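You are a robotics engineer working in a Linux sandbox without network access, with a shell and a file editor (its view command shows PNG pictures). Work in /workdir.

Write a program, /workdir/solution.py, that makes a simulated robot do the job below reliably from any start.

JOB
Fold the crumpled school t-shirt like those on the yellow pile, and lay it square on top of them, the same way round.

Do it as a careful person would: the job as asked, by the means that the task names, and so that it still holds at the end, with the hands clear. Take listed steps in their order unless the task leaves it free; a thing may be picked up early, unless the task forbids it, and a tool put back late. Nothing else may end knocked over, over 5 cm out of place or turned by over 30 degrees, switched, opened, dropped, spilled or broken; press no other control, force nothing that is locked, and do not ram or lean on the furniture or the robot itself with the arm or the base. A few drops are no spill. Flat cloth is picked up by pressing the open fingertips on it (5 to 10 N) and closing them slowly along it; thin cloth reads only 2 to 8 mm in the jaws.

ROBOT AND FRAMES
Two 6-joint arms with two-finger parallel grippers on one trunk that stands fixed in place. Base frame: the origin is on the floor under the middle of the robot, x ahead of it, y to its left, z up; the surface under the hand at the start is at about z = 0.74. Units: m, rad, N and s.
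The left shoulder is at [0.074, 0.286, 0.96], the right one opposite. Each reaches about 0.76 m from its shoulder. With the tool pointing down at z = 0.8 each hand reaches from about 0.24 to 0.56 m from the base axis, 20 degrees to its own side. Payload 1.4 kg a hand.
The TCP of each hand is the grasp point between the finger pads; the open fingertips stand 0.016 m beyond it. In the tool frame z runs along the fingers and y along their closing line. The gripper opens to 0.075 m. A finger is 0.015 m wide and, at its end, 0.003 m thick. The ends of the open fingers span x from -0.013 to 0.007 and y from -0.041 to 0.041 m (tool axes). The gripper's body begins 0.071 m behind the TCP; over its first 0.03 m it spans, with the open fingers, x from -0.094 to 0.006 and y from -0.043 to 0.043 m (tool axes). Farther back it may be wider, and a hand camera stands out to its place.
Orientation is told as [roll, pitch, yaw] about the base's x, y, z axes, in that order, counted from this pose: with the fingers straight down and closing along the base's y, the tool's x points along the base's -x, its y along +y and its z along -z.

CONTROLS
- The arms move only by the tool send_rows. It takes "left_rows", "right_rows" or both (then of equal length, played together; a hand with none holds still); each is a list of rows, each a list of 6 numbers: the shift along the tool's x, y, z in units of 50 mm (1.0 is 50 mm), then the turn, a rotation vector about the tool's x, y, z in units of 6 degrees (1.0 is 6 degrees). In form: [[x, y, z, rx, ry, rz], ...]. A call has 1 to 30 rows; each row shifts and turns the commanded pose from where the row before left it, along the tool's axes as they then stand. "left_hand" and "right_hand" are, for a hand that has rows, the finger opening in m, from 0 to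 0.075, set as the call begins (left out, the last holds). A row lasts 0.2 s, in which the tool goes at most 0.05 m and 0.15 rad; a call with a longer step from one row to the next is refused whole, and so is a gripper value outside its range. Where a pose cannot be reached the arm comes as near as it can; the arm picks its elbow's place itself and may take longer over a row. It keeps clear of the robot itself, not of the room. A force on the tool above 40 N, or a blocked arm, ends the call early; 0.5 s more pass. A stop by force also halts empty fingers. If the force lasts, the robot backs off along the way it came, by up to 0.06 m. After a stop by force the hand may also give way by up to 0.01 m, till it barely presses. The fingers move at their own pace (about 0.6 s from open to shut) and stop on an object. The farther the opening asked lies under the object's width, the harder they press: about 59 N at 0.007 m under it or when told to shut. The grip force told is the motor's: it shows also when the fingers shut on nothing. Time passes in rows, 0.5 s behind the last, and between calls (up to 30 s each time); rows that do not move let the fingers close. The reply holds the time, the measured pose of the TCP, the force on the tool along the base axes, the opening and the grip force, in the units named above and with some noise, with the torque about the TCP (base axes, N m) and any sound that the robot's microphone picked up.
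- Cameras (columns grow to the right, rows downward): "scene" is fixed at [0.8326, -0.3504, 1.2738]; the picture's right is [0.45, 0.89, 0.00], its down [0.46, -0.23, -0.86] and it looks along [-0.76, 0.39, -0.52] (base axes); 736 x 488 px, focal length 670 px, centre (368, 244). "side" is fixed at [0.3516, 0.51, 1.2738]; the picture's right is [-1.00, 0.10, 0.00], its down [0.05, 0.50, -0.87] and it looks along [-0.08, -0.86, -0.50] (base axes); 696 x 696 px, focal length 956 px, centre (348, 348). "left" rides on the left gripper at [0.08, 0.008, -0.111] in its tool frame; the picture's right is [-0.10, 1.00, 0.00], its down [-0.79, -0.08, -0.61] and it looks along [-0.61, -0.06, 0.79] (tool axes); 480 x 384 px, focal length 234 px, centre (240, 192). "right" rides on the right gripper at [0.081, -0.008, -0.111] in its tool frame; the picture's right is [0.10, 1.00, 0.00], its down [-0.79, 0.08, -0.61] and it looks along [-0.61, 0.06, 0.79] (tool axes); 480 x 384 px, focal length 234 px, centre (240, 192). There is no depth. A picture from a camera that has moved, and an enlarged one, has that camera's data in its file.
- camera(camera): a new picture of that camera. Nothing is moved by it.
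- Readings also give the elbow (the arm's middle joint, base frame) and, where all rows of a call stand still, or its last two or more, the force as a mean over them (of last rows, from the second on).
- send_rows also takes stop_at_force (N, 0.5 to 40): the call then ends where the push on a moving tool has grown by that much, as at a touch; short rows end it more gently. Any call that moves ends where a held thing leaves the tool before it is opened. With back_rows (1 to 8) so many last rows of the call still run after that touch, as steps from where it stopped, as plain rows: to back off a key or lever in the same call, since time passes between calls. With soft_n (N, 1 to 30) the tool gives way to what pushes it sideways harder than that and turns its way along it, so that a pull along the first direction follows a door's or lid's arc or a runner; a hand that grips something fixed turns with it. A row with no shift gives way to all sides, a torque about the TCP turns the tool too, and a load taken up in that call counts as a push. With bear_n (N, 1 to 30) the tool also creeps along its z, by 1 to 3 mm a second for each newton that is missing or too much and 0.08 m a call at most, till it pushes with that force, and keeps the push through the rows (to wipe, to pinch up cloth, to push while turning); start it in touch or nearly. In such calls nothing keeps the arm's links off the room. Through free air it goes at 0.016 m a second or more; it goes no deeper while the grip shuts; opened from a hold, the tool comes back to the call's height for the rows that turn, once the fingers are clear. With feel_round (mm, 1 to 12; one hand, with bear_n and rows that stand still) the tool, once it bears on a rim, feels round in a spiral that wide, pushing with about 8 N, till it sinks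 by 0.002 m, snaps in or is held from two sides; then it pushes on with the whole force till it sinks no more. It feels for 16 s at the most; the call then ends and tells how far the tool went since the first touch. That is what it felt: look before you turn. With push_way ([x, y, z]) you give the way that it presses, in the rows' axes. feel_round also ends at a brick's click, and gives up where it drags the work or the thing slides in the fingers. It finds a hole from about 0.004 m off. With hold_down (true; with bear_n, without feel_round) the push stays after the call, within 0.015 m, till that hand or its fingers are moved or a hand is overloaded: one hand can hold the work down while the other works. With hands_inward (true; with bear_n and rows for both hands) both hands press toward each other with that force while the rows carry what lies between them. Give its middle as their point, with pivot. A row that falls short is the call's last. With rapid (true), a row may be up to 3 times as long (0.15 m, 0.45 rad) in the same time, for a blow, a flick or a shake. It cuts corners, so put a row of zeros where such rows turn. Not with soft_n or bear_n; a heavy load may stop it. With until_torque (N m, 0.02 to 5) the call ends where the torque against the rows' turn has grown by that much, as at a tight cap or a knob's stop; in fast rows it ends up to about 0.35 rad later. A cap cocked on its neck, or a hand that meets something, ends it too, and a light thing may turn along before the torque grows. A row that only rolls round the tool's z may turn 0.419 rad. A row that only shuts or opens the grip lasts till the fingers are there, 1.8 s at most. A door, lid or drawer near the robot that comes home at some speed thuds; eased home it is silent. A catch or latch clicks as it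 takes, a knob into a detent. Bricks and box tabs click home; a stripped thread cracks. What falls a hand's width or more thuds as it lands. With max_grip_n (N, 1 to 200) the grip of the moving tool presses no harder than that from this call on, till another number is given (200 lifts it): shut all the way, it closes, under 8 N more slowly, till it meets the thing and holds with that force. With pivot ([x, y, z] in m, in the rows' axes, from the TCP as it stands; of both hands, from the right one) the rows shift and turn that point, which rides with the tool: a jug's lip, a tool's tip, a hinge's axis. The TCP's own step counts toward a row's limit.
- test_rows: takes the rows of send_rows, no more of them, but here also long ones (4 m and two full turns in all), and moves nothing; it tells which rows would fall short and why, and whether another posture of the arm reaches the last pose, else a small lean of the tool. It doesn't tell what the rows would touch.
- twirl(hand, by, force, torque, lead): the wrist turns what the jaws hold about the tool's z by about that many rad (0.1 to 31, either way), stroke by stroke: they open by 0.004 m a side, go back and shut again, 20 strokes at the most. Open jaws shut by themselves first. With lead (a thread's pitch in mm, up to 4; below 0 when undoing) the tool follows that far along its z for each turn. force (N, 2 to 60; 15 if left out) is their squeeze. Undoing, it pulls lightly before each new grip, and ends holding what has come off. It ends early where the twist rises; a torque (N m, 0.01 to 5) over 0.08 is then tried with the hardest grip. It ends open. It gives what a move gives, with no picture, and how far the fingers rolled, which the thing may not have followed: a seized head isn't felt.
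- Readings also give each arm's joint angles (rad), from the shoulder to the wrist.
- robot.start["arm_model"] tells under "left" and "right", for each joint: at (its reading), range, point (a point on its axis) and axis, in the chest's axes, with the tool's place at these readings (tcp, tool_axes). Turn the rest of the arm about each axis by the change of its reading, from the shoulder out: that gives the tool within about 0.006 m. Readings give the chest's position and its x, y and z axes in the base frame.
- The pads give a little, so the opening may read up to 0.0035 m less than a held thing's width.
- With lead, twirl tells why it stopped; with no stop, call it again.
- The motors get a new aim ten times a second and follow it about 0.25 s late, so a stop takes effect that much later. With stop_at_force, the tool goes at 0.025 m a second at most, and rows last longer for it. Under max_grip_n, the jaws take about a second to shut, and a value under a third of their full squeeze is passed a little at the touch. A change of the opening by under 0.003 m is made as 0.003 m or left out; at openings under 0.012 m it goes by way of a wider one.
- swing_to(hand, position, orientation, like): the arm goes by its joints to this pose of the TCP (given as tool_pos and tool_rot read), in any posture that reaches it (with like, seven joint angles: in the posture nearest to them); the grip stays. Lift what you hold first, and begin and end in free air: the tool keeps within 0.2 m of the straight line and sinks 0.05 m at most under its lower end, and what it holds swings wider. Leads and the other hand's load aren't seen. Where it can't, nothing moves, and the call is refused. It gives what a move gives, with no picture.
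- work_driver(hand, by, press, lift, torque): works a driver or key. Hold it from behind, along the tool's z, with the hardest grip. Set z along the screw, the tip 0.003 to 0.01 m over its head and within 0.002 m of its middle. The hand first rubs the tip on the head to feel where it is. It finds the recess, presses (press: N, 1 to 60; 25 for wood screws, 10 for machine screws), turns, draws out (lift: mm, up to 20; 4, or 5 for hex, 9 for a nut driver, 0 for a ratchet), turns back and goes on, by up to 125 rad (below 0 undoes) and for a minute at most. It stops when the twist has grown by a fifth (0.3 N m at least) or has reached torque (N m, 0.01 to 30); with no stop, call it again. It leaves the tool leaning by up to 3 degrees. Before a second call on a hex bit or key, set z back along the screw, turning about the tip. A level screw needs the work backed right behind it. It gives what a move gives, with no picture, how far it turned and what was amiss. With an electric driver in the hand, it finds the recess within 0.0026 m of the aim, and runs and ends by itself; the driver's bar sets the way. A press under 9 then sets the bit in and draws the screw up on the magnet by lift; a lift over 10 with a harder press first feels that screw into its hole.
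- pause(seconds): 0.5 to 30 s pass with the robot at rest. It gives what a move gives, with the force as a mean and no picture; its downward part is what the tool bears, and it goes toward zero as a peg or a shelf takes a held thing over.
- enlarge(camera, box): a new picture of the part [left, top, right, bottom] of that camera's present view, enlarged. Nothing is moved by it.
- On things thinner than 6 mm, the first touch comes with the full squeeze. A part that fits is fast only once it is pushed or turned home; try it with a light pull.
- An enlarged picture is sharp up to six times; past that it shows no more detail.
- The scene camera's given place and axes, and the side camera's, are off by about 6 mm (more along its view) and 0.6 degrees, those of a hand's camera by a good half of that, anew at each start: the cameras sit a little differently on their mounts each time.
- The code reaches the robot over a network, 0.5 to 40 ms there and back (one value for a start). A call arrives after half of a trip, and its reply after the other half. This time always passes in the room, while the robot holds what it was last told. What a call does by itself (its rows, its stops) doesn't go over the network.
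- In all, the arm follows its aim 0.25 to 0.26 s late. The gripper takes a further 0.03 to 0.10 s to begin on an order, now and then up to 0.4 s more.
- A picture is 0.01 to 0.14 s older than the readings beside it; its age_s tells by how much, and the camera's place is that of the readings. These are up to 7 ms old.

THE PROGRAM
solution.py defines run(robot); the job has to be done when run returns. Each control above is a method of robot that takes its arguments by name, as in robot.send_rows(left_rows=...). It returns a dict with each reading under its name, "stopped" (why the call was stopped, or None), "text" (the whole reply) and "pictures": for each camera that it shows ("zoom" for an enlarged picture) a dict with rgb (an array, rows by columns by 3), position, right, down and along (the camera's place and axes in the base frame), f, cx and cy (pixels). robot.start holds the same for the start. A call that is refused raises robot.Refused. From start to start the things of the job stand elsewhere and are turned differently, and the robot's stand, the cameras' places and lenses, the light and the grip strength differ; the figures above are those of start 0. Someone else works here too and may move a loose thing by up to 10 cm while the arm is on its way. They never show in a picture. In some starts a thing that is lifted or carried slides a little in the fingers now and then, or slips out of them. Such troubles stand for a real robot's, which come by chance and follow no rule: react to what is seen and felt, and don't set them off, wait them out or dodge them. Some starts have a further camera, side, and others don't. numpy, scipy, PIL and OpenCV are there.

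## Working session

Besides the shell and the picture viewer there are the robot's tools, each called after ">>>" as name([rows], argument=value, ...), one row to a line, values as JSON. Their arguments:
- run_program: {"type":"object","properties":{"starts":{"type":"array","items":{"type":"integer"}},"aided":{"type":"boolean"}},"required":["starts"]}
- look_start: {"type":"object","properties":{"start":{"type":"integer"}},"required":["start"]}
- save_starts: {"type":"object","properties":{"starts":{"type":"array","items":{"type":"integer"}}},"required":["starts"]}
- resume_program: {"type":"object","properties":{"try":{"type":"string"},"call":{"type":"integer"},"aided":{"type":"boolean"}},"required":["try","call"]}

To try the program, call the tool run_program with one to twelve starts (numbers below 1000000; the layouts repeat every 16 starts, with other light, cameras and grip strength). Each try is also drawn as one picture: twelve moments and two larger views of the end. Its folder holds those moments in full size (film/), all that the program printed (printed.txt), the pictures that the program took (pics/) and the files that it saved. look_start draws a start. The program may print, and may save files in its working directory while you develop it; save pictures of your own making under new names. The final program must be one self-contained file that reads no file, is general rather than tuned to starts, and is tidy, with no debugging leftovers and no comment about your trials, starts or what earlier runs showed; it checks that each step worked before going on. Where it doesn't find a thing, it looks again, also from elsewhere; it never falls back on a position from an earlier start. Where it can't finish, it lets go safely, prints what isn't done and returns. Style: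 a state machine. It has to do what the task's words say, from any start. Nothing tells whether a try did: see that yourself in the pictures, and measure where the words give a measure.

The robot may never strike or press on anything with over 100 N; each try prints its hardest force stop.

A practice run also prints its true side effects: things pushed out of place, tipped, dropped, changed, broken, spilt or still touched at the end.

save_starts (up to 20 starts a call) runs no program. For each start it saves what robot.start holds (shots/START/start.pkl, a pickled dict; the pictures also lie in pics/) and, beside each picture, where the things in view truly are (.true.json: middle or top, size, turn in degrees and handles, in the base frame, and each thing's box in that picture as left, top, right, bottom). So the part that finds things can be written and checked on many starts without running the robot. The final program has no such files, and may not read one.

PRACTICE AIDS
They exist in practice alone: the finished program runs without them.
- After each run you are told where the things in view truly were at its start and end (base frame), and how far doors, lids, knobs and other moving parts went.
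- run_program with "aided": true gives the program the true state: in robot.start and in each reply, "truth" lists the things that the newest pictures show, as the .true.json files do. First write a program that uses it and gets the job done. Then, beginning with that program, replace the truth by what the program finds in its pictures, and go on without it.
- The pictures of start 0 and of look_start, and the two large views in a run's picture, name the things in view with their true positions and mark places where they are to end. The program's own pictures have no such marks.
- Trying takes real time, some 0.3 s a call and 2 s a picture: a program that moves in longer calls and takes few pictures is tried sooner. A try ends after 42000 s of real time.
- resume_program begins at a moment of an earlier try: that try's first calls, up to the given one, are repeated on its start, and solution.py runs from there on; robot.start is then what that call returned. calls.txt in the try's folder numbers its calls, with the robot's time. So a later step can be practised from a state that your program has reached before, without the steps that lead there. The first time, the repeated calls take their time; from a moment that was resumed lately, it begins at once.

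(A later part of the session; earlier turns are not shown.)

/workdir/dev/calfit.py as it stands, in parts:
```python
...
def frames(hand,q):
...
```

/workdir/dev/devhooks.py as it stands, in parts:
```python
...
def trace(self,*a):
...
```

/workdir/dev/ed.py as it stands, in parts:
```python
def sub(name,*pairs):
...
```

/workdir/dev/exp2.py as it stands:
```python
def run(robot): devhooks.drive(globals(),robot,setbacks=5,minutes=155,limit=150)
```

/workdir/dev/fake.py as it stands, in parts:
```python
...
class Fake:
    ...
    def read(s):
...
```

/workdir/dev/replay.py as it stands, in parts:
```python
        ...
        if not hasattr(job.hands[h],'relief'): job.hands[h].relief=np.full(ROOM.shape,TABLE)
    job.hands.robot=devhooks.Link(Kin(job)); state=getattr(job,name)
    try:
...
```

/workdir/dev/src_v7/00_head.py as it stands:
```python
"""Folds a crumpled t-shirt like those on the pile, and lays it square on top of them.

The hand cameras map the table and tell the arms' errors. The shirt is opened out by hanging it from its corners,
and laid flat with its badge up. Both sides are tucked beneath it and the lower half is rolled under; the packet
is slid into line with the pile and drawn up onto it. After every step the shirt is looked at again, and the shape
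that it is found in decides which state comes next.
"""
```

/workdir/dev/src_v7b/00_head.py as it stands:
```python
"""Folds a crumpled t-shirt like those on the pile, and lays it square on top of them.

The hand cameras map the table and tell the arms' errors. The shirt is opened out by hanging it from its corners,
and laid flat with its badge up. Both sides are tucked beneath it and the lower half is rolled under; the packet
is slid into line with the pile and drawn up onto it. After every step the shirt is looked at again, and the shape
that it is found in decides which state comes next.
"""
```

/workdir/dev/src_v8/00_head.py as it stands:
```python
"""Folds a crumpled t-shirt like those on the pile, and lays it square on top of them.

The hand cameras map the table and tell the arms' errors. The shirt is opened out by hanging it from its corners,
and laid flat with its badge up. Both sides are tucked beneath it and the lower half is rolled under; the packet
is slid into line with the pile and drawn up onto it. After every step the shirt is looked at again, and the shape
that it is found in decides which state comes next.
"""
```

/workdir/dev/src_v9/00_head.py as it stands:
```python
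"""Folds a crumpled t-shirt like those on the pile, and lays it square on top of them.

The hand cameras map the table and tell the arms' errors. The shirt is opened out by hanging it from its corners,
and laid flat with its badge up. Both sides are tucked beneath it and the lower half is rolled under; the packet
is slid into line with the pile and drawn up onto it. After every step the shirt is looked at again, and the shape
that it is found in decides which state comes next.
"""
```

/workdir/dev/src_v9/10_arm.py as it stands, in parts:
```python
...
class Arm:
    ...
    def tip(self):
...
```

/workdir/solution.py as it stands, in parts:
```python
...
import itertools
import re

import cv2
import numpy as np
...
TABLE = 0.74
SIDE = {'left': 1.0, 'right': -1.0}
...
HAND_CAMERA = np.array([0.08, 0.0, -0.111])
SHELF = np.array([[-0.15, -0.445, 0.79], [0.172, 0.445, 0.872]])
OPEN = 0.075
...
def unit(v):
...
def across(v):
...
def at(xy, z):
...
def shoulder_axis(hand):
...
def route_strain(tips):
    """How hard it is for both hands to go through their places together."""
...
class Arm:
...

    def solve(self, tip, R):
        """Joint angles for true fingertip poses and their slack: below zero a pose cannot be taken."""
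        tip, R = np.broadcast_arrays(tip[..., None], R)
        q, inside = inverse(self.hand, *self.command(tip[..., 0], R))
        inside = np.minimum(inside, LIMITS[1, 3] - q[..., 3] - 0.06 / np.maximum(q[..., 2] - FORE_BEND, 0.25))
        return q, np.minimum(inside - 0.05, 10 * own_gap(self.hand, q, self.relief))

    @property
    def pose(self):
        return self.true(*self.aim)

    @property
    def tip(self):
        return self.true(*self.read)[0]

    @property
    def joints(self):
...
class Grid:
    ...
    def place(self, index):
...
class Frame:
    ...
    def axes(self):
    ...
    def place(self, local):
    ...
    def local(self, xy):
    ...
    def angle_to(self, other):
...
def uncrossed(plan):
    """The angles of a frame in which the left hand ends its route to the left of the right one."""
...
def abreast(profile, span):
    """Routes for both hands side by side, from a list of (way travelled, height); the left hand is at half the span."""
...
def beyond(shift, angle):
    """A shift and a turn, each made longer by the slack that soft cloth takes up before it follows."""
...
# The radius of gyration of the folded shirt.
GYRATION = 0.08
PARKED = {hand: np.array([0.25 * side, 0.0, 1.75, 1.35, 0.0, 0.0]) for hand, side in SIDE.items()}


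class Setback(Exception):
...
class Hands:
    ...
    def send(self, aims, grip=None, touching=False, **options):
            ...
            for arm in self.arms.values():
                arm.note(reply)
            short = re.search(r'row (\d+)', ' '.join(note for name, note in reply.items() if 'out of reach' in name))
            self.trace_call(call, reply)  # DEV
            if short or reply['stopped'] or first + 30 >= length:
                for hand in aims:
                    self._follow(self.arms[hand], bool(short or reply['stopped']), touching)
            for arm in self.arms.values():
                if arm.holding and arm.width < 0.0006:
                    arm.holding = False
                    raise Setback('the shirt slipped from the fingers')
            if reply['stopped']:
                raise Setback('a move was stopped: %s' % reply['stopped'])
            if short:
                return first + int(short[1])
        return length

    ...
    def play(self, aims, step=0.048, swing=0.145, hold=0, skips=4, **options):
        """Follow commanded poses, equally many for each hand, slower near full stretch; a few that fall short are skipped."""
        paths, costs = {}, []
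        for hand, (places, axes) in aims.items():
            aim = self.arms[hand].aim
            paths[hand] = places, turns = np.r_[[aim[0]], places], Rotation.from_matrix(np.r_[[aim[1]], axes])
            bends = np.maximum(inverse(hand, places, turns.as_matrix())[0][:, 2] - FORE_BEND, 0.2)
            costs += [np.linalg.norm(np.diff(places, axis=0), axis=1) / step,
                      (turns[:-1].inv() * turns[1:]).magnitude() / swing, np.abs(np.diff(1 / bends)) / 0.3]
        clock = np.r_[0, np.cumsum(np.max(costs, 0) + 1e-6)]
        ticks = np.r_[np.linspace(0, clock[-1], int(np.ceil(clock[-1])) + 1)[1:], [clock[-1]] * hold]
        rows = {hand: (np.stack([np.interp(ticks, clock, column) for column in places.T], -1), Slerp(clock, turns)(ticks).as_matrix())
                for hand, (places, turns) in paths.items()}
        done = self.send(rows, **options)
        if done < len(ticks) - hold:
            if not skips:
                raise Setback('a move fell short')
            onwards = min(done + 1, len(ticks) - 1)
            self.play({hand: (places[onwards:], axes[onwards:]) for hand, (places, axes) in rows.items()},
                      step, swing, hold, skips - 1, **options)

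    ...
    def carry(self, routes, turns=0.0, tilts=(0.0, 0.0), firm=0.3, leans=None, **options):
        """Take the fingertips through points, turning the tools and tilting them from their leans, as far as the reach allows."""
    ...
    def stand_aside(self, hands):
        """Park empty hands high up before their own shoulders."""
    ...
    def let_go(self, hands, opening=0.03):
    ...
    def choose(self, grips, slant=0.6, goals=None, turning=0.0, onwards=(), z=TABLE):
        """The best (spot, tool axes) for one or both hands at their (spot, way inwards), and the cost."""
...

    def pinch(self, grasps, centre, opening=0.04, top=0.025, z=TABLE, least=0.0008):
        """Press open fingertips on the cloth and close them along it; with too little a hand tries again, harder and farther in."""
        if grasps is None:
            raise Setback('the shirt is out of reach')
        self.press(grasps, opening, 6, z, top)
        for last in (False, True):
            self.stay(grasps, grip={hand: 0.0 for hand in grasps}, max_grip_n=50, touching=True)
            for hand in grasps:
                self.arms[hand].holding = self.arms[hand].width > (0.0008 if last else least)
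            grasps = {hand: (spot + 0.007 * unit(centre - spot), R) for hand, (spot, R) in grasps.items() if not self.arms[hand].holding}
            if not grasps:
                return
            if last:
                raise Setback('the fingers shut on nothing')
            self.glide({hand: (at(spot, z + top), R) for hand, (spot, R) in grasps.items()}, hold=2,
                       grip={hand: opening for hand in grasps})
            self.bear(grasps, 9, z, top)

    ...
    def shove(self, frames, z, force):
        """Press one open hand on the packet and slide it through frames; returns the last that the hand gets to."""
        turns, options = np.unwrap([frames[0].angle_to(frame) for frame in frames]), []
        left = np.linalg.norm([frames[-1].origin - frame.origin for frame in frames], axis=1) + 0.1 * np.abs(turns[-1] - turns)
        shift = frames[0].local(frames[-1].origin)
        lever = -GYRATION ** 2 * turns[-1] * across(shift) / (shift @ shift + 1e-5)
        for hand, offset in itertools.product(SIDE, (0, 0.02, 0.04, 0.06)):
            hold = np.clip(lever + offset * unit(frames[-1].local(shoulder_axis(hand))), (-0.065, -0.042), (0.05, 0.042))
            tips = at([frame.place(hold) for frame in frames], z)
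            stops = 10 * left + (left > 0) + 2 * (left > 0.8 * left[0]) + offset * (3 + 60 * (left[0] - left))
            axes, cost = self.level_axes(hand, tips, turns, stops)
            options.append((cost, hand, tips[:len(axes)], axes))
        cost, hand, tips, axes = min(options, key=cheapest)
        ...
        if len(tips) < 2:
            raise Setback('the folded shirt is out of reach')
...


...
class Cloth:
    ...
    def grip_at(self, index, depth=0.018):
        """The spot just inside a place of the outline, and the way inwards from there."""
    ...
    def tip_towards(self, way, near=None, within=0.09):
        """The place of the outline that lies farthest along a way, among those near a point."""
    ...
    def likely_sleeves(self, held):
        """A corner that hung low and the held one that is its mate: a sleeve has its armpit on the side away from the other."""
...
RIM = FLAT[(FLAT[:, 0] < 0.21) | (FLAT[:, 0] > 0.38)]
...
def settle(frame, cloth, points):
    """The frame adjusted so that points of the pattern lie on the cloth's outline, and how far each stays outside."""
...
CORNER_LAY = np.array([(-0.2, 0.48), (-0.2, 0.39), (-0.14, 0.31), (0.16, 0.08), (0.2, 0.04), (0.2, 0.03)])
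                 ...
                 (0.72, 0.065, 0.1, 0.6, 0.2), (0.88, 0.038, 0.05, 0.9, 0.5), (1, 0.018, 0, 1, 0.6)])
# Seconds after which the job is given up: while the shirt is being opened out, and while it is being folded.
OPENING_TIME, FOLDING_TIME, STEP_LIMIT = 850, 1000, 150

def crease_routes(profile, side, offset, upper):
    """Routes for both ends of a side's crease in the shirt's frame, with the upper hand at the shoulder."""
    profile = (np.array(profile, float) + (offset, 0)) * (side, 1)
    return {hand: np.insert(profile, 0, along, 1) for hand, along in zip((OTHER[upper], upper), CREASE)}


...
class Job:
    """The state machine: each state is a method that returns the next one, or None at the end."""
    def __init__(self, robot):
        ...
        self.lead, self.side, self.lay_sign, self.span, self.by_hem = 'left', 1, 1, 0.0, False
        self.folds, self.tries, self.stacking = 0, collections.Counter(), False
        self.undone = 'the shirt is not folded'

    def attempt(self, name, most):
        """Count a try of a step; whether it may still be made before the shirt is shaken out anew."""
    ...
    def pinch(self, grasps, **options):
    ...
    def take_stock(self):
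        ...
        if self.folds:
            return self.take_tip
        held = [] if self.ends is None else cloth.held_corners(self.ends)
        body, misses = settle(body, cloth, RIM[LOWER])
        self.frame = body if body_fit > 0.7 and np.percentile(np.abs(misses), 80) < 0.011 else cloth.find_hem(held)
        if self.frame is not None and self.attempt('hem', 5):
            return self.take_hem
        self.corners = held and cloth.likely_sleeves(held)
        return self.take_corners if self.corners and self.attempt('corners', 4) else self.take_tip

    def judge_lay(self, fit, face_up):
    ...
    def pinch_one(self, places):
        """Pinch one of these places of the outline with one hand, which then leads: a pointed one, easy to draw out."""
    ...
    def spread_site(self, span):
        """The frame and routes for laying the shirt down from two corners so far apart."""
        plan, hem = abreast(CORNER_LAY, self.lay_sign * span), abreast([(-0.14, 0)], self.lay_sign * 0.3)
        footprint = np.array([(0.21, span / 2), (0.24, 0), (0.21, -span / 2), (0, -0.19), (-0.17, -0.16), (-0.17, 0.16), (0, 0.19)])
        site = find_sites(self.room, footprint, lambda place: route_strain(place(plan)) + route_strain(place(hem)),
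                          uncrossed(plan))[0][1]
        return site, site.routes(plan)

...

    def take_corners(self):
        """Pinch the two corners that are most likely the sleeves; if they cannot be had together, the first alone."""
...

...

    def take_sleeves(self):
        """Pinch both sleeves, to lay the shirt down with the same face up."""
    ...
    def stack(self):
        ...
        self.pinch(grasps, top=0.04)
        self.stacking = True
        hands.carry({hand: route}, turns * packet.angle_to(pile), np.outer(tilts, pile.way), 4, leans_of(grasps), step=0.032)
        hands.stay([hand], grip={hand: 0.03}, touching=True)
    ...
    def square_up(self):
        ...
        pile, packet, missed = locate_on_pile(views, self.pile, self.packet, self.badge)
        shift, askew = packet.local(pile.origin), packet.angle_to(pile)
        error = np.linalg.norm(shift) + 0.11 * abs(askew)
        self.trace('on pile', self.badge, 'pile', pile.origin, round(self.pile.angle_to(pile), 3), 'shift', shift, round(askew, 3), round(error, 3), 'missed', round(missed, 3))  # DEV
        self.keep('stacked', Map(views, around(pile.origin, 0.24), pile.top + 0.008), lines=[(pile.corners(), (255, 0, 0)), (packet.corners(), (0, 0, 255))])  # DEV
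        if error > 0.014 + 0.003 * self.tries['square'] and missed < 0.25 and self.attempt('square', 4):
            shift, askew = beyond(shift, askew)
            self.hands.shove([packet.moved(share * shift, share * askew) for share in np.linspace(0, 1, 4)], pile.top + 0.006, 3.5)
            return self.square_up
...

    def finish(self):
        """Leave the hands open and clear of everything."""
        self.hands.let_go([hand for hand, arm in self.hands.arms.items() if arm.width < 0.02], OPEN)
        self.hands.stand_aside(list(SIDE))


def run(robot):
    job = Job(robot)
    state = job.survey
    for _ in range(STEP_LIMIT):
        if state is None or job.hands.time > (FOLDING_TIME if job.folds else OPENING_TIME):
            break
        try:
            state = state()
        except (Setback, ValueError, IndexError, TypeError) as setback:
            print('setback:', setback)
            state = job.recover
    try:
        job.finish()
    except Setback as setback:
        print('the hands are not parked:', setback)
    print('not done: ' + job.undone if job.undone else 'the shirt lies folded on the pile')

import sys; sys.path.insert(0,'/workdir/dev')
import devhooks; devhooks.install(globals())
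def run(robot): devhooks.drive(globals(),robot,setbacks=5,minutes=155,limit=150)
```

```bash
cd /workdir; grep -hE 'on pile|\] shove .* 4 4 |stacked truth' runs/030_start*/log.txt runs/029_start*/log.txt | sed -E 's/stacked truth.*\]\] /   T /; s/shove (left|right) [0-9.]+ 4 4 .*hold/   shove/' | cut -c1-170; cat /tmp/mis2.py
```

```text
[184 355s 10115] on pile [ 0.323 -0.718  0.797] pile [ 0.361 -0.714] 0.0 shift [0.01  0.003] 0.018 0.012 missed 0.071
[184 355s 10115]    T [0.461, -0.71, 0.783] 0.29 0.818 {0.77: [0.351, -0.715, -89.0], 0.75: [0.364, -0.711, -91.0]}
[191 340s 9915] on pile [ 0.273 -0.695  0.801] pile [ 0.298 -0.716] 0.0 shift [-0.001 -0.008] -0.087 0.018 missed 0.069
[191 340s 9915]    T [0.411, -0.682, 0.784] 0.28 0.816 {0.77: [0.304, -0.715, -89.0], 0.75: [0.315, -0.711, -91.0]}
[191 340s 9915]    shove [ 0.05  -0.004] [ 0.348 -0.731  0.782] -0.17 [-0.001 -0.016]
[203 357s 10069] on pile [ 0.273 -0.704  0.8  ] pile [ 0.298 -0.716] 0.0 shift [-0.002  0.   ] -0.018 0.004 missed 0.066
[203 357s 10069]    T [0.411, -0.694, 0.784] 0.28 0.816 {0.77: [0.304, -0.715, -89.0], 0.75: [0.315, -0.711, -91.0]}
[190 360s 10103] on pile [ 0.382 -0.509  0.803] pile [ 0.398 -0.514] 0.0 shift [-0.006 -0.005] -0.07 0.015 missed 0.098
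[190 360s 10103]    T [0.524, -0.487, 0.774] 0.28 0.821 {0.77: [0.405, -0.515, -89.0], 0.75: [0.415, -0.511, -91.0]}
[190 360s 10104]    shove [ 0.038 -0.042] [ 0.428 -0.563  0.785] -0.14 [-0.011 -0.01 ]
[202 376s 10249] on pile [ 0.381 -0.513  0.803] pile [ 0.398 -0.514] 0.0 shift [-0.007 -0.002] -0.087 0.017 missed 0.088
[202 376s 10249]    T [0.523, -0.499, 0.777] 0.28 0.821 {0.77: [0.405, -0.515, -89.0], 0.75: [0.415, -0.511, -91.0]}
[141 265s 8365] on pile [ 0.372 -0.419  0.798] pile [ 0.41  -0.414] 0.0 shift [0.013 0.001] 0.035 0.017 missed 0.08
[141 265s 8365]    T [0.514, -0.428, 0.783] 0.3 0.813 {0.77: [0.404, -0.415, -89.0], 0.75: [0.415, -0.41, -91.0]}
[141 265s 8365]    shove [ 0.002 -0.021] [ 0.421 -0.434  0.782] 0.07 [0.021 0.002]
[153 280s 8643] on pile [ 0.384 -0.416  0.797] pile [ 0.398 -0.415] 0.0 shift [-0.011  0.001] 0.035 0.015 missed 0.056
[153 280s 8644]    T [0.519, -0.424, 0.782] 0.3 0.814 {0.77: [0.405, -0.415, -89.0], 0.75: [0.415, -0.41, -91.0]}
[148 264s 7966] on pile [ 0.384 -0.328  0.797] pile [ 0.399 -0.315] 0.0 shift [-0.007  0.008] 0.175 0.029 missed 0.071
[148 264s 7966]    T [0.518, -0.346, 0.781] 0.28 0.82 {0.77: [0.404, -0.315, -89.0], 0.75: [0.415, -0.311, -91.0]}
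[148 264s 7967]    shove [0.05  0.042] [ 0.441 -0.262  0.783] 0.25 [-0.012  0.014]
[160 279s 8276] on pile [ 0.383 -0.319  0.797] pile [ 0.399 -0.315] 0.0 shift [-0.003  0.   ] 0.07 0.011 missed 0.067
[160 279s 8276]    T [0.517, -0.318, 0.782] 0.28 0.819 {0.77: [0.404, -0.315, -89.0], 0.75: [0.415, -0.311, -91.0]}
[171 326s 9912] on pile [ 0.285 -0.118  0.795] pile [ 0.299 -0.114] 0.0 shift [-0.011  0.011] 0.158 0.033 missed 0.092
[171 326s 9912]    T [0.425, -0.133, 0.78] 0.27 0.82 {0.77: [0.305, -0.115, -89.0], 0.75: [0.315, -0.111, -91.0]}
[171 326s 9913]    shove [0.045 0.042] [ 0.335 -0.061  0.78 ] 0.24 [-0.017  0.017]
[183 342s 10044] on pile [ 0.279 -0.105  0.795] pile [ 0.317 -0.119] 0.0 shift [ 0.015 -0.011] -0.053 0.024 missed 0.124
[183 342s 10044]    T [0.418, -0.095, 0.784] 0.28 0.818 {0.77: [0.305, -0.115, -89.0], 0.75: [0.315, -0.111, -91.0]}
[183 342s 10044]    shove [0.015 0.021] [ 0.339 -0.103  0.78 ] -0.11 [ 0.021 -0.015]
[195 357s 10157] on pile [ 0.294 -0.111  0.796] pile [ 0.299 -0.114] 0.0 shift [-0.017  0.006] 0.105 0.03 missed 0.101
[195 357s 10157]    T [0.431, -0.113, 0.781] 0.28 0.819 {0.77: [0.305, -0.115, -89.0], 0.75: [0.315, -0.111, -91.0]}
[195 357s 10158]    shove [0.014 0.042] [ 0.301 -0.068  0.78 ] 0.19 [-0.025  0.008]
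[207 373s 10302] on pile [ 0.276 -0.106  0.796] pile [ 0.299 -0.122] -0.07 shift [-0.004 -0.015] -0.192 0.037 missed 0.09
[207 373s 10302]    T [0.413, -0.083, 0.783] 0.28 0.82 {0.77: [0.305, -0.115, -89.0], 0.75: [0.315, -0.111, -91.0]}
[207 373s 10303]    shove [ 0.05 -0.02] [ 0.345 -0.155  0.78 ] -0.27 [-0.006 -0.023]
[219 388s 10482] on pile [ 0.276 -0.12   0.796] pile [ 0.309 -0.114] 0.0 shift [0.009 0.018] 0.228 0.045 missed 0.085
[219 388s 10482]    T [0.415, -0.13, 0.783] 0.28 0.819 {0.77: [0.305, -0.115, -89.0], 0.75: [0.315, -0.111, -91.0]}
[138 245s 7565] on pile [ 0.376 -0.416  0.798] pile [ 0.417 -0.413] 0.0 shift [ 0.017 -0.001] 0.0 0.017 missed 0.096
[138 245s 7565]    T [0.519, -0.416, 0.783] 0.3 0.815 {0.77: [0.405, -0.415, -89.0], 0.75: [0.415, -0.41, -91.0]}
[138 245s 7566]    shove [0. 0.] [ 0.425 -0.414  0.782] 0.0 [ 0.025 -0.002]
[150 260s 7888] on pile [ 0.39  -0.416  0.797] pile [ 0.4   -0.414] 0.0 shift [-0.012  0.002] 0.0 0.012 missed 0.081
[150 260s 7888]    T [0.522, -0.415, 0.781] 0.3 0.813 {0.77: [0.405, -0.415, -89.0], 0.75: [0.415, -0.41, -91.0]}
[152 249s 5155] on pile [ 0.682 -0.27   0.805] pile [ 0.651 -0.229] 0.0 shift [-0.009  0.047] -0.053 0.054
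[152 249s 5155]    T [0.748, -0.172, 0.783] 0.31 0.826 {0.77: [0.696, -0.262, -40.0], 0.75: [0.693, -0.248, -46.0]}
[152 249s 5155]    shove [-0.012 -0.002] [ 0.637 -0.235  0.78 ] -0.11 [-0.011  0.055]
[163 263s 5572] on pile [ 0.651 -0.244  0.807] pile [ 0.687 -0.264] 0.0 shift [-0.006 -0.044] 0.053 0.05
[163 263s 5572]    T [0.73, -0.155, 0.783] 0.3 0.828 {0.77: [0.696, -0.262, -40.0], 0.75: [0.693, -0.248, -46.0]}
[163 263s 5572]    shove [-0.013  0.002] [ 0.682 -0.279  0.78 ] 0.11 [-0.007 -0.052]
[174 277s 5776] on pile [ 0.666 -0.271  0.806] pile [ 0.624 -0.203] 0.0 shift [0.003 0.072] -0.07 0.08
[174 277s 5776]    T [0.737, -0.168, 0.783] 0.31 0.823 {0.77: [0.696, -0.262, -40.0], 0.75: [0.693, -0.248, -46.0]}
[174 277s 5776]    shove [-0.011  0.   ] [ 0.61  -0.205  0.78 ] -0.14 [0.003 0.08 ]
[185 291s 6089] on pile [ 0.634 -0.232  0.808] pile [ 0.687 -0.264] 0.0 shift [-0.001 -0.064] 0.087 0.074
[185 291s 6089]    T [0.726, -0.158, 0.783] 0.28 0.83 {0.77: [0.696, -0.262, -40.0], 0.75: [0.693, -0.248, -46.0]}
[185 291s 6090]    shove [-0.015  0.   ] [ 0.682 -0.281  0.78 ] 0.17 [-0.002 -0.072]
[196 305s 6278] on pile [ 0.655 -0.262  0.81 ] pile [ 0.689 -0.266] 0.0 shift [-0.002 -0.033] -0.035 0.037
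[196 305s 6278]    T [0.733, -0.169, 0.783] 0.3 0.825 {0.77: [0.696, -0.262, -40.0], 0.75: [0.693, -0.248, -46.0]}
[180 324s 7717] on pile [ 0.332 -0.471  0.802] pile [ 0.351 -0.463] 0.0 shift [-0.002  0.009] 0.087 0.019
[180 324s 7717]    T [0.464, -0.484, 0.782] 0.28 0.814 {0.77: [0.351, -0.465, -89.0], 0.75: [0.365, -0.461, -91.0]}
[180 324s 7717]    shove [0.05  0.015] [ 0.398 -0.436  0.782] 0.17 [-0.004  0.017]
[191 339s 7889] on pile [ 0.333 -0.467  0.802] pile [ 0.351 -0.463] 0.0 shift [-0.003  0.004] 0.035 0.009
[191 339s 7889]    T [0.464, -0.469, 0.782] 0.28 0.813 {0.77: [0.351, -0.465, -89.0], 0.75: [0.365, -0.461, -91.0]}
[185 342s 7257] on pile [ 0.272 -0.417  0.799] pile [ 0.308 -0.418] 0.0 shift [ 0.012 -0.008] -0.158 0.032
[185 342s 7257]    T [0.41, -0.395, 0.783] 0.29 0.812 {0.77: [0.304, -0.415, -89.0], 0.75: [0.315, -0.411, -91.0]}
[185 342s 7258]    shove [0.037 0.042] [ 0.355 -0.381  0.782] -0.24 [ 0.018 -0.012]
[196 359s 7433] on pile [ 0.281 -0.416  0.8  ] pile [ 0.301 -0.414] 0.0 shift [-0.005 -0.002] -0.07 0.013
[196 359s 7433]    T [0.418, -0.405, 0.783] 0.3 0.81 {0.77: [0.304, -0.415, -89.0], 0.75: [0.315, -0.411, -91.0]}
[269 505s 9210] on pile [ 0.274 -0.705  0.796] pile [ 0.299 -0.715] 0.0 shift [ 0.001 -0.013] -0.105 0.025
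[269 505s 9210]    T [0.406, -0.679, 0.783] 0.29 0.814 {0.77: [0.3, -0.715, -88.0], 0.75: [0.314, -0.711, -91.0]}
[269 505s 9210]    shove [0.05  0.005] [ 0.351 -0.721  0.78 ] -0.19 [ 0.002 -0.021]
[280 521s 9347] on pile [ 0.276 -0.708  0.795] pile [ 0.299 -0.717] 0.0 shift [ 0.003 -0.013] -0.105 0.025
[280 521s 9347]    T [0.405, -0.683, 0.783] 0.29 0.814 {0.77: [0.3, -0.715, -88.0], 0.75: [0.314, -0.711, -91.0]}
[280 521s 9348]    shove [0.05 0.01] [ 0.352 -0.718  0.78 ] -0.19 [ 0.004 -0.021]
[291 536s 9490] on pile [ 0.276 -0.709  0.796] pile [ 0.299 -0.715] 0.0 shift [ 0.003 -0.009] -0.087 0.019
[291 536s 9490]    T [0.406, -0.687, 0.783] 0.29 0.814 {0.77: [0.3, -0.715, -88.0], 0.75: [0.314, -0.711, -91.0]}
[291 536s 9491]    shove [0.05 0.02] [ 0.354 -0.705  0.78 ] -0.17 [ 0.006 -0.016]
[302 552s 9703] on pile [ 0.277 -0.71   0.798] pile [ 0.299 -0.717] 0.0 shift [ 0.002 -0.01 ] -0.087 0.02
[302 552s 9703]    T [0.407, -0.688, 0.783] 0.29 0.814 {0.77: [0.3, -0.715, -88.0], 0.75: [0.314, -0.711, -91.0]}
[302 552s 9704]    shove [0.05 0.01] [ 0.352 -0.718  0.78 ] -0.17 [ 0.003 -0.018]
[313 567s 9810] on pile [ 0.275 -0.71   0.796] pile [ 0.299 -0.717] 0.0 shift [ 0.004 -0.01 ] -0.087 0.02
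[313 567s 9810]    T [0.407, -0.688, 0.783] 0.29 0.814 {0.77: [0.3, -0.715, -88.0], 0.75: [0.314, -0.711, -91.0]}
[142 265s 6098] on pile [ 0.373 -0.427  0.802] pile [ 0.404 -0.411] 0.0 shift [0.009 0.007] 0.07 0.019
[142 265s 6098]    T [0.505, -0.429, 0.783] 0.28 0.816 {0.77: [0.404, -0.415, -88.0], 0.75: [0.415, -0.41, -91.0]}
[142 265s 6099]    shove [ 0.029 -0.034] [ 0.442 -0.437  0.783] 0.14 [0.015 0.013]
[153 279s 6328] on pile [ 0.381 -0.424  0.8  ] pile [ 0.399 -0.414] 0.0 shift [-0.  0.] -0.018 0.002
[153 279s 6328]    T [0.509, -0.424, 0.783] 0.27 0.816 {0.77: [0.404, -0.415, -88.0], 0.75: [0.415, -0.41, -91.0]}
[150 270s 6478] on pile [ 0.387 -0.332  0.796] pile [ 0.404 -0.318] 0.0 shift [-0.002  0.013] 0.21 0.036
[150 270s 6478]    T [0.517, -0.36, 0.783] 0.29 0.816 {0.77: [0.407, -0.32, -87.0], 0.75: [0.415, -0.311, -91.0]}
[150 270s 6478]    shove [0.05 0.01] [ 0.453 -0.294  0.783] 0.29 [-0.002  0.021]
[161 284s 6648] on pile [ 0.39  -0.322  0.796] pile [ 0.402 -0.319] 0.0 shift [-0.005  0.003] 0.07 0.013
[161 284s 6648]    T [0.521, -0.329, 0.783] 0.3 0.816 {0.77: [0.407, -0.32, -87.0], 0.75: [0.415, -0.311, -91.0]}
[199 376s 8132] on pile [ 0.369 -0.696  0.801] pile [ 0.402 -0.713] 0.0 shift [ 0.005 -0.018] -0.245 0.045
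[199 376s 8132]    T [0.497, -0.656, 0.783] 0.27 0.814 {0.77: [0.405, -0.715, -89.0], 0.75: [0.415, -0.711, -91.0]}
[199 376s 8133]    shove [0.05 0.02] [ 0.457 -0.704  0.784] -0.33 [ 0.007 -0.025]
[210 391s 8306] on pile [ 0.377 -0.702  0.8  ] pile [ 0.402 -0.716] 0.0 shift [ 0.001 -0.015] -0.158 0.033
[210 391s 8306]    T [0.505, -0.675, 0.791] 0.27 0.818 {0.77: [0.405, -0.715, -89.0], 0.75: [0.415, -0.711, -91.0]}
[210 391s 8307]    shove [0.05  0.005] [ 0.454 -0.722  0.784] -0.24 [ 0.002 -0.023]
[221 405s 8418] on pile [ 0.379 -0.712  0.801] pile [ 0.402 -0.716] 0.0 shift [ 0.    -0.007] -0.14 0.022
[221 405s 8419]    T [0.508, -0.69, 0.8] 0.28 0.82 {0.77: [0.405, -0.715, -89.0], 0.75: [0.415, -0.711, -91.0]}
[221 405s 8419]    shove [0.05  0.002] [ 0.454 -0.723  0.784] -0.22 [ 0.    -0.014]
[232 420s 8578] on pile [ 0.379 -0.714  0.801] pile [ 0.402 -0.713] 0.0 shift [ 0.001 -0.003] -0.14 0.018
[232 420s 8579]    T [0.508, -0.695, 0.802] 0.28 0.822 {0.77: [0.405, -0.715, -89.0], 0.75: [0.415, -0.711, -91.0]}
[232 420s 8579]    shove [0.05  0.042] [ 0.456 -0.677  0.784] -0.22 [ 0.002 -0.006]
[243 434s 8760] on pile [ 0.378 -0.714  0.803] pile [ 0.402 -0.716] 0.0 shift [ 0.002 -0.006] -0.123 0.019
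[243 434s 8760]    T [0.509, -0.698, 0.803] 0.28 0.821 {0.77: [0.405, -0.715, -89.0], 0.75: [0.415, -0.711, -91.0]}
[155 286s 6384] on pile [ 0.263 -0.41   0.797] pile [ 0.299 -0.415] 0.0 shift [ 0.01  -0.011] -0.228 0.04
[155 286s 6384]    T [0.401, -0.381, 0.783] 0.3 0.817 {0.77: [0.303, -0.414, -89.0], 0.75: [0.313, -0.41, -91.0]}
[155 286s 6384]    shove [0.05  0.042] [ 0.358 -0.38   0.781] -0.31 [ 0.016 -0.016]
[166 304s 6563] on pile [ 0.273 -0.413  0.798] pile [ 0.309 -0.415] 0.0 shift [ 0.015 -0.004] -0.105 0.027
[166 304s 6563]    T [0.41, -0.403, 0.783] 0.3 0.815 {0.77: [0.303, -0.414, -89.0], 0.75: [0.313, -0.41, -91.0]}
[166 304s 6563]    shove [0.013 0.042] [ 0.333 -0.375  0.781] -0.19 [ 0.022 -0.006]
[177 321s 6798] on pile [ 0.283 -0.411  0.796] pile [ 0.297 -0.415] 0.0 shift [-0.008 -0.005] -0.053 0.015
[177 321s 6798]    T [0.413, -0.403, 0.783] 0.31 0.815 {0.77: [0.303, -0.414, -89.0], 0.75: [0.313, -0.41, -91.0]}
import sys,glob,pickle,re; sys.argv=sys.argv[:1]
exec(open('/workdir/dev/replay.py').read().split('for f in A:')[0])
exec(open('/tmp/mis.py').read().split("exec(open")[1].split("\n",1)[1].split("for d in")[0])
src=open('/workdir/dev/src/25_scene.py').read(); src=src[src.index('def locate_on_pile'):src.index('def beyond')]
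fs={}
for name,pen in (('a','1.2 * np.abs(change[:3]).sum()'),('b','6 * np.abs(change[:3]).sum()')):
    e=dict(ns); exec(src.replace('1.2 * np.abs(change[:3]).sum()',pen),e); fs[name]=e['locate_on_pile']
for d in sorted(glob.glob('/workdir/runs/029_start*')+glob.glob('/workdir/runs/030_start*')):
    st=sorted(glob.glob(d+'/state_*_stack.z')); ms=sorted(glob.glob(d+'/m*_stacked.pkl'))
    if not ms or '28' in d[-2:]: continue
    job=devhooks.load(ns,st[-1])[0]; log=open(d+'/log.txt').read()
    boxes=[eval(x) for x in re.findall(r'stacked truth .* (\{.*\})',log)]
    for m,b in list(zip(ms,boxes))[:3]:
        views=views_of(m); t=pickle.load(open(m,'rb'))['truth']; badge=find_badge(views, at(job.pile.place(job.packet.badge), job.pile.top + 0.015), 0.1)
        c=np.array(t['corners'])[:,:2]; top=b[0.77]; way=unit(c[2]+c[3]-c[0]-c[1]); w2=across(unit(c[0]+c[3]-c[1]-c[2]))*-1
        out=f"{m[15:25]} true shift {((np.array(top[:2])-c.mean(0))*1000).round(0)} {np.radians(top[2]+90)-(bearing(way)+bearing(w2))/2:+.2f} pile-true {((job.pile.origin-top[:2])*1000).round(0)}"
        for k,f in fs.items():
            p,q,ms_=f(views,job.pile,job.packet,badge); out+=f" | {k} {(q.local(p.origin)*1000).round(0)} {q.angle_to(p):+.2f} m{ms_:.3f}"
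        print(out,flush=True)
```

```bash
cd /workdir; cat > /tmp/w.py <<'E'
import glob,re,numpy as np
rows=[]
for f in sorted(glob.glob('runs/029_start*/log.txt')+glob.glob('runs/030_start*/log.txt')):
    cur={}
    st=''
    for l in open(f):
        if 'STATE' in l: st=l.split()[-1]
        if not l.startswith('   '): continue
        for h,w in re.findall(r'([lr]) n\d+ tip.*? w([\d.e-]+)',l):
            w=float(w)
            if 'max_grip_n' in l and w<0.02:
                cur[h]=[w]; rows.append((f[5:16],st,cur[h]))
            elif h in cur:
                if w<0.012: cur[h].append(w)
                else: del cur[h]
print(len(rows))
for f,st,w in rows:
    if min(w)<0.0019: print(f,st,[round(x*1e4) for x in w])
E
python /tmp/w.py
```

```text
374
029_start37 take_corners [15, 14, 14, 14, 14, 13]
029_start37 stack [0]
029_start37 stack [0]
029_start37 stack [0]
030_start50 take_hem [21, 18, 18]
030_start53 take_corners [9, 8, 8, 8, 8, 8, 8]
```

```bash
cd /workdir; cp -r dev/src dev/src_v9b; cat > /tmp/e1.py <<'E'
import sys; sys.path.insert(0,'/workdir/dev')
from ed import sub
sub('00_head','import re\n','import re\nimport time\n') if 'import re\n' in open('/workdir/dev/src/00_head.py').read() else sub('10_arm','import re\n','import re\nimport time\n')
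sub('10_arm','[0.172, 0.445, 0.872]','[0.177, 0.445, 0.872]',
'''    @property
    def pose(self):''','''    def is_near(self, p, R):
        return np.linalg.norm(self.read[0] - p) < 0.012 and Rotation.from_matrix(self.read[1].T @ R).magnitude() < 0.2

    @property
    def pose(self):''')
sub('30_move',
'''GYRATION = 0.08
''','''GYRATION = 0.08
# Openings of shut fingers: below the first they have lost the cloth, and above the second they have it safely.
EMPTY, FIRM = 0.0011, 0.0016
''',
'arm.width < 0.0006','arm.width < EMPTY',
'z=TABLE, least=0.0008):','z=TABLE, least=FIRM):',
'> (0.0008 if last else least)','> (EMPTY if last else least)',
'''        if done < len(ticks) - hold:
''','''        arrived = all(self.arms[hand].is_near(places[-1], axes[-1]) for hand, (places, axes) in rows.items())
        if done < len(ticks) - hold and not arrived:
''',
('''        lever = -GYRATION''','''            tips = at([frame.place(hold)'''),
'''        limits = (-0.065, -0.042), (0.05, 0.042)
        lever = np.clip(-GYRATION ** 2 * turns[-1] * across(shift) / (shift @ shift + 1e-5), *limits)
        for hand, offset in itertools.product(SIDE, (0, 0.02, 0.04, 0.06, 0.1)):
            hold = np.clip(lever + offset * unit(frames[-1].local(shoulder_axis(hand))), *limits)
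''')
sub('25_scene','1.2 * np.abs(change[:3]).sum()','3 * np.abs(change[:3]).sum()')
sub('50_job',
('# Seconds after which the job is given up','\n\n\ndef crease_routes'),
'''# The job is given up after so many seconds of the robot's time or the computer's, or after so many steps.
ROBOT_TIME, REAL_TIME, STEP_LIMIT = 1000, 22500, 150''',
'''        self.folds, self.tries, self.stacking = 0, collections.Counter(), False
''','''        self.folds, self.tries, self.stacking, self.errors = 0, collections.Counter(), False, []
''',
'''            return self.take_tip
        held = []''','''            return self.take_tip
        if self.by_hem and body_fit > 0.78 and self.attempt('hem', 5):
            self.frame = settle(self.frame, cloth, RIM[RIM[:, 0] > 0.1])[0]
            return self.turn_over if badge is None else self.take_sleeves
        held = []''',
'''        self.corners = held and cloth.likely_sleeves(held)
        return self.take_corners if self.corners and self.attempt('corners', 4) else self.take_tip
''','''        twisted = cloth.area < 0.056
        self.corners = held if twisted else held and cloth.likely_sleeves(held)
        if not (self.corners and self.attempt('corners', 4)):
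            return self.take_tip
        return self.take_corner if twisted else self.take_corners
''',
('''        plan, hem = abreast(CORNER_LAY''','''        footprint = np.array([(0.21, span'''),
'''        plan, hem = abreast(CORNER_LAY, self.lay_sign * span), abreast([(-0.14, 0)], self.lay_sign * 0.3)
        plans = plan, hem, abreast([(0.25, 0)], self.lay_sign * span)
''',
'''lambda place: route_strain(place(plan)) + route_strain(place(hem)),
                          uncrossed(plan))[0][1]''','''lambda place: sum(map(route_strain, map(place, plans))), uncrossed(plan))[0][1]''',
('''    def take_corners(self):''','''    def take_sleeves(self):'''),
'''    def take_corner(self):
        """Pinch one of the corners alone, so that the shirt untwists as it hangs."""
        self.ends, self.tries['trail'] = None, 1
        self.pinch_one(self.corners)
        return self.trail

    def corner_grasps(self, corners, liking=0.0):
        """The best grasps for two places of the outline, farther in if need be; and 1 if the left hand has the first, else -1."""
        options = []
        for side, depth in itertools.product((1, -1), (0.018, 0.04)):
            grips = [self.cloth.grip_at(corner, depth) for corner in corners[::side]]
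            grasps, cost = self.hands.choose(dict(zip(SIDE, grips)))
            options.append((cost + 500 * depth - liking * side, grasps, side))
        self.trace('corners', [round(o[0], 1) for o in options])  # DEV
        return min(options, key=cheapest)[1:]

    def take_corners(self):
        """Pinch the two corners that are most likely the sleeves; if they cannot be had together, the first alone."""
        grasps = self.corner_grasps(self.corners)[0]
        if grasps is None:
            self.corners = self.corners[:1]
            return self.take_corner
        self.ends = None
        self.pinch(grasps)
        return self.spread

    def take_pair(self, corner, outwards):
        """Pinch a corner of the pattern and its mirror image; returns the side of the shirt that the left hand has."""
        frame = self.frame
        corners = [self.cloth.tip_towards(np.multiply(outwards, mirror) @ frame.axes, frame.place(corner * mirror), 0.06)
                   for mirror in ((1, 1), (1, -1))]
        grasps, side = self.corner_grasps(corners, 3 * frame.way[0])
        self.ends, self.folds = None, 0
        self.pinch(grasps)
        self.span = np.linalg.norm(grasps['left'][0] - grasps['right'][0])
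        return side

''',
'''        self.stacking = True
''','''        self.stacking, self.errors = True, []
''',
'''        shift, askew = packet.local(pile.origin), packet.angle_to(pile)
        error = np.linalg.norm(shift) + 0.11 * abs(askew)
''','''        shift, askew = packet.local(pile.place((0.004, 0))), packet.angle_to(pile)
        error = np.linalg.norm(shift) + 0.11 * abs(askew)
        self.errors.append(np.r_[shift, 0.11 * askew])
''',
'''            shift, askew = beyond(shift, askew)
            self.hands.shove([''','''            overshot = any(before @ after < 0 for before, after in zip(self.errors, self.errors[1:]))
            shift, askew = (0.8 * shift, 0.8 * askew) if overshot else beyond(shift, askew)
            self.hands.shove([''',
('''    def finish(self):''',None),
'''    def finish(self):
        """Lower whatever is still held, and leave the hands open and clear of everything."""
        hands = self.hands
        hanging = {hand: at(arm.tip, TABLE + 0.13) for hand, arm in hands.arms.items() if arm.holding and arm.tip[2] > TABLE + 0.13}
        try:
            if hanging:
                hands.carry(hanging, firm=0)
        finally:
            hands.let_go([hand for hand, arm in hands.arms.items() if arm.width < 0.02], OPEN)
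            hands.stand_aside(list(SIDE))


def run(robot):
    job, began = Job(robot), time.time()
    state = job.survey
    for _ in range(STEP_LIMIT):
        spent = max(job.hands.time / ROBOT_TIME, (time.time() - began) / REAL_TIME)
        if state is None or spent > (1.0 if job.folds else 0.85):
            break
        try:
            state = state()
        except (Setback, ValueError, IndexError, TypeError) as setback:
            print('setback:', setback)
            state = job.recover
    try:
        job.finish()
    except Setback as setback:
        print('setback:', setback)
    print('not done: ' + job.undone if job.undone else 'the shirt lies folded on the pile')
''')
E
python /tmp/e1.py && python dev/build.py dev/exp2.py && grep -n "import time" solution.py; cat > /tmp/rp3.py <<'E'
import sys,glob; A=sys.argv[1:]; sys.argv=sys.argv[:1]+A
src=open('/workdir/dev/replay.py').read().replace("    job.hands.robot=devhooks.Link","    job.errors=[]; job.hands.robot=devhooks.Link")
exec(src)
E
export OMP_NUM_THREADS=1; N=3 python /tmp/rp3.py runs/030_start48/state_0090_take_stock.z runs/030_start48/state_0117_take_stock.z runs/030_start58/state_0083_take_stock.z runs/030_start60/state_0133_stage.z 2>&1 | cut -c1-200
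```

```text
13:import time
030_start48/state_0090_take_stock.z
    [0 0s 0] stock 0.793 0.839 [0.209 0.07 ] [ 0.94  -0.342] False
  -> turn_over
    [0 0s 1] corners [np.float64(6.9), np.float64(17.9), np.float64(inf), np.float64(inf)]
  n 12 gap 0.053 l in 0.10 own 0.123 [0.57 0.09 0.83] r in 0.39 own 0.114 [ 0.42 -0.21  0.83]
  n 3 gap 0.108 l in 0.14 own 0.057 [0.57 0.09 0.76] r in 0.73 own 0.048 [ 0.42 -0.21  0.76]
  n 2 gap 0.108 l in 0.19 own 0.057 [0.57 0.09 0.76] r in 0.87 own 0.048 [ 0.42 -0.21  0.76]
  n 1 gap 0.108 l in 0.19 own 0.057 [0.57 0.09 0.76] r in 0.87 own 0.048 [ 0.42 -0.21  0.76]
  -> spread
  n 26 gap 0.105 l in 0.07 own 0.067 [0.65 0.18 1.24] r in 0.09 own 0.059 [ 0.65 -0.18  1.23]
  n 1 gap 0.215 l in 0.18 own 0.222 [0.65 0.19 1.24] r in 0.20 own 0.221 [ 0.65 -0.19  1.23]
  n 1 gap 0.245 l in 0.19 own 0.222 [0.65 0.21 1.24] r in 0.23 own 0.221 [ 0.65 -0.21  1.23]
  n 1 gap 0.274 l in 0.19 own 0.222 [0.65 0.23 1.24] r in 0.26 own 0.221 [ 0.65 -0.23  1.23]
  n 1 gap 0.304 l in 0.19 own 0.222 [0.65 0.25 1.24] r in 0.29 own 0.222 [ 0.65 -0.25  1.23]
  n 1 gap 0.334 l in 0.19 own 0.222 [0.65 0.26 1.24] r in 0.31 own 0.222 [ 0.65 -0.27  1.24]
    [10 0s 2] taut 0.513
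  -> lay_down
  cpu 1.8
030_start48/state_0117_take_stock.z
    [0 0s 0] stock 0.744 0.807 [0.188 0.082] [ 0.906 -0.423] False
  -> turn_over
    [0 0s 0] corners [np.float64(6.6), np.float64(17.6), np.float64(inf), np.float64(inf)]
  n 14 gap 0.057 l in 0.25 own 0.114 [0.53 0.13 0.83] r in 0.38 own 0.114 [ 0.44 -0.2   0.83]
  n 3 gap 0.135 l in 0.30 own 0.048 [0.53 0.13 0.76] r in 0.71 own 0.048 [ 0.44 -0.2   0.76]
  n 2 gap 0.135 l in 0.35 own 0.048 [0.53 0.13 0.76] r in 0.84 own 0.048 [ 0.44 -0.2   0.76]
  n 1 gap 0.135 l in 0.35 own 0.048 [0.53 0.13 0.76] r in 0.84 own 0.048 [ 0.44 -0.2   0.76]
  -> spread
  n 21 gap 0.135 l in 0.14 own 0.094 [0.65 0.18 1.24] r in 0.08 own 0.094 [ 0.65 -0.18  1.23]
  n 1 gap 0.213 l in 0.18 own 0.222 [0.65 0.19 1.24] r in 0.19 own 0.221 [ 0.65 -0.19  1.23]
  n 1 gap 0.242 l in 0.19 own 0.222 [0.65 0.21 1.24] r in 0.23 own 0.221 [ 0.65 -0.21  1.23]
  n 1 gap 0.271 l in 0.20 own 0.222 [0.65 0.23 1.24] r in 0.25 own 0.221 [ 0.65 -0.23  1.23]
  n 1 gap 0.301 l in 0.20 own 0.222 [0.65 0.25 1.24] r in 0.28 own 0.222 [ 0.65 -0.25  1.24]
  n 1 gap 0.331 l in 0.20 own 0.222 [0.65 0.26 1.24] r in 0.30 own 0.222 [ 0.65 -0.26  1.24]
    [10 0s 2] taut 0.51
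  -> lay_down
  cpu 1.7
030_start58/state_0083_take_stock.z
    [0 0s 0] stock 0.347 0.388 [ 0.763 -0.344] [-0.766  0.643] False
  -> take_corner
  n 12 gap 0.138 l in 0.19 own 0.060 [0.29 0.36 1.  ] r in 0.16 own 0.078 [ 0.61 -0.01  0.82]
  n 3 gap 0.362 r in 0.21 own 0.012 [ 0.61 -0.01  0.75]
  n 2 gap 0.383 r in 0.23 own 0.012 [ 0.61 -0.01  0.75]
  n 1 gap 0.383 r in 0.23 own 0.012 [ 0.61 -0.01  0.75]
  -> trail
  n 30 gap 0.167 r in 0.10 own 0.050 [ 0.48 -0.2   1.07]
  n 4 gap 0.432 r in 0.10 own 0.187 [ 0.55 -0.34  0.96]
  n 16 gap 0.18 l in 0.11 own 0.069 [0.33 0.01 1.2 ]
  cpu 1.3
030_start60/state_0133_stage.z
    [0 0s 2] shove right 0.9 13 13 [0.349 0.656 0.239] [-0.048  0.558 -0.027] hold [-0.065  0.042] [ 0.618 -0.042  0.74 ] -0.4 [-0.012  0.015]
  n 10 gap 0.164 l in 0.19 own 0.060 [0.29 0.36 1.  ] r in 0.19 own 0.093 [ 0.64 -0.04  0.83]
  n 3 gap 0.378 r in 0.22 own 0.027 [ 0.64 -0.04  0.76]
  n 2 gap 0.381 r in 0.24 own 0.027 [ 0.64 -0.04  0.76]
  n 8 gap 0.346 r in 0.15 own 0.030 [ 0.61 -0.04  0.76]
  n 1 gap 0.349 r in 0.15 own 0.047 [ 0.61 -0.04  0.76]
  n 5 gap 0.366 r in 0.18 own 0.068 [ 0.61 -0.04  0.87]
  n 14 gap 0.061 l in 0.18 own 0.073 [0.47 0.04 1.09] r in 0.38 own 0.161 [ 0.52 -0.13  1.12]
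  cpu 2.8
```

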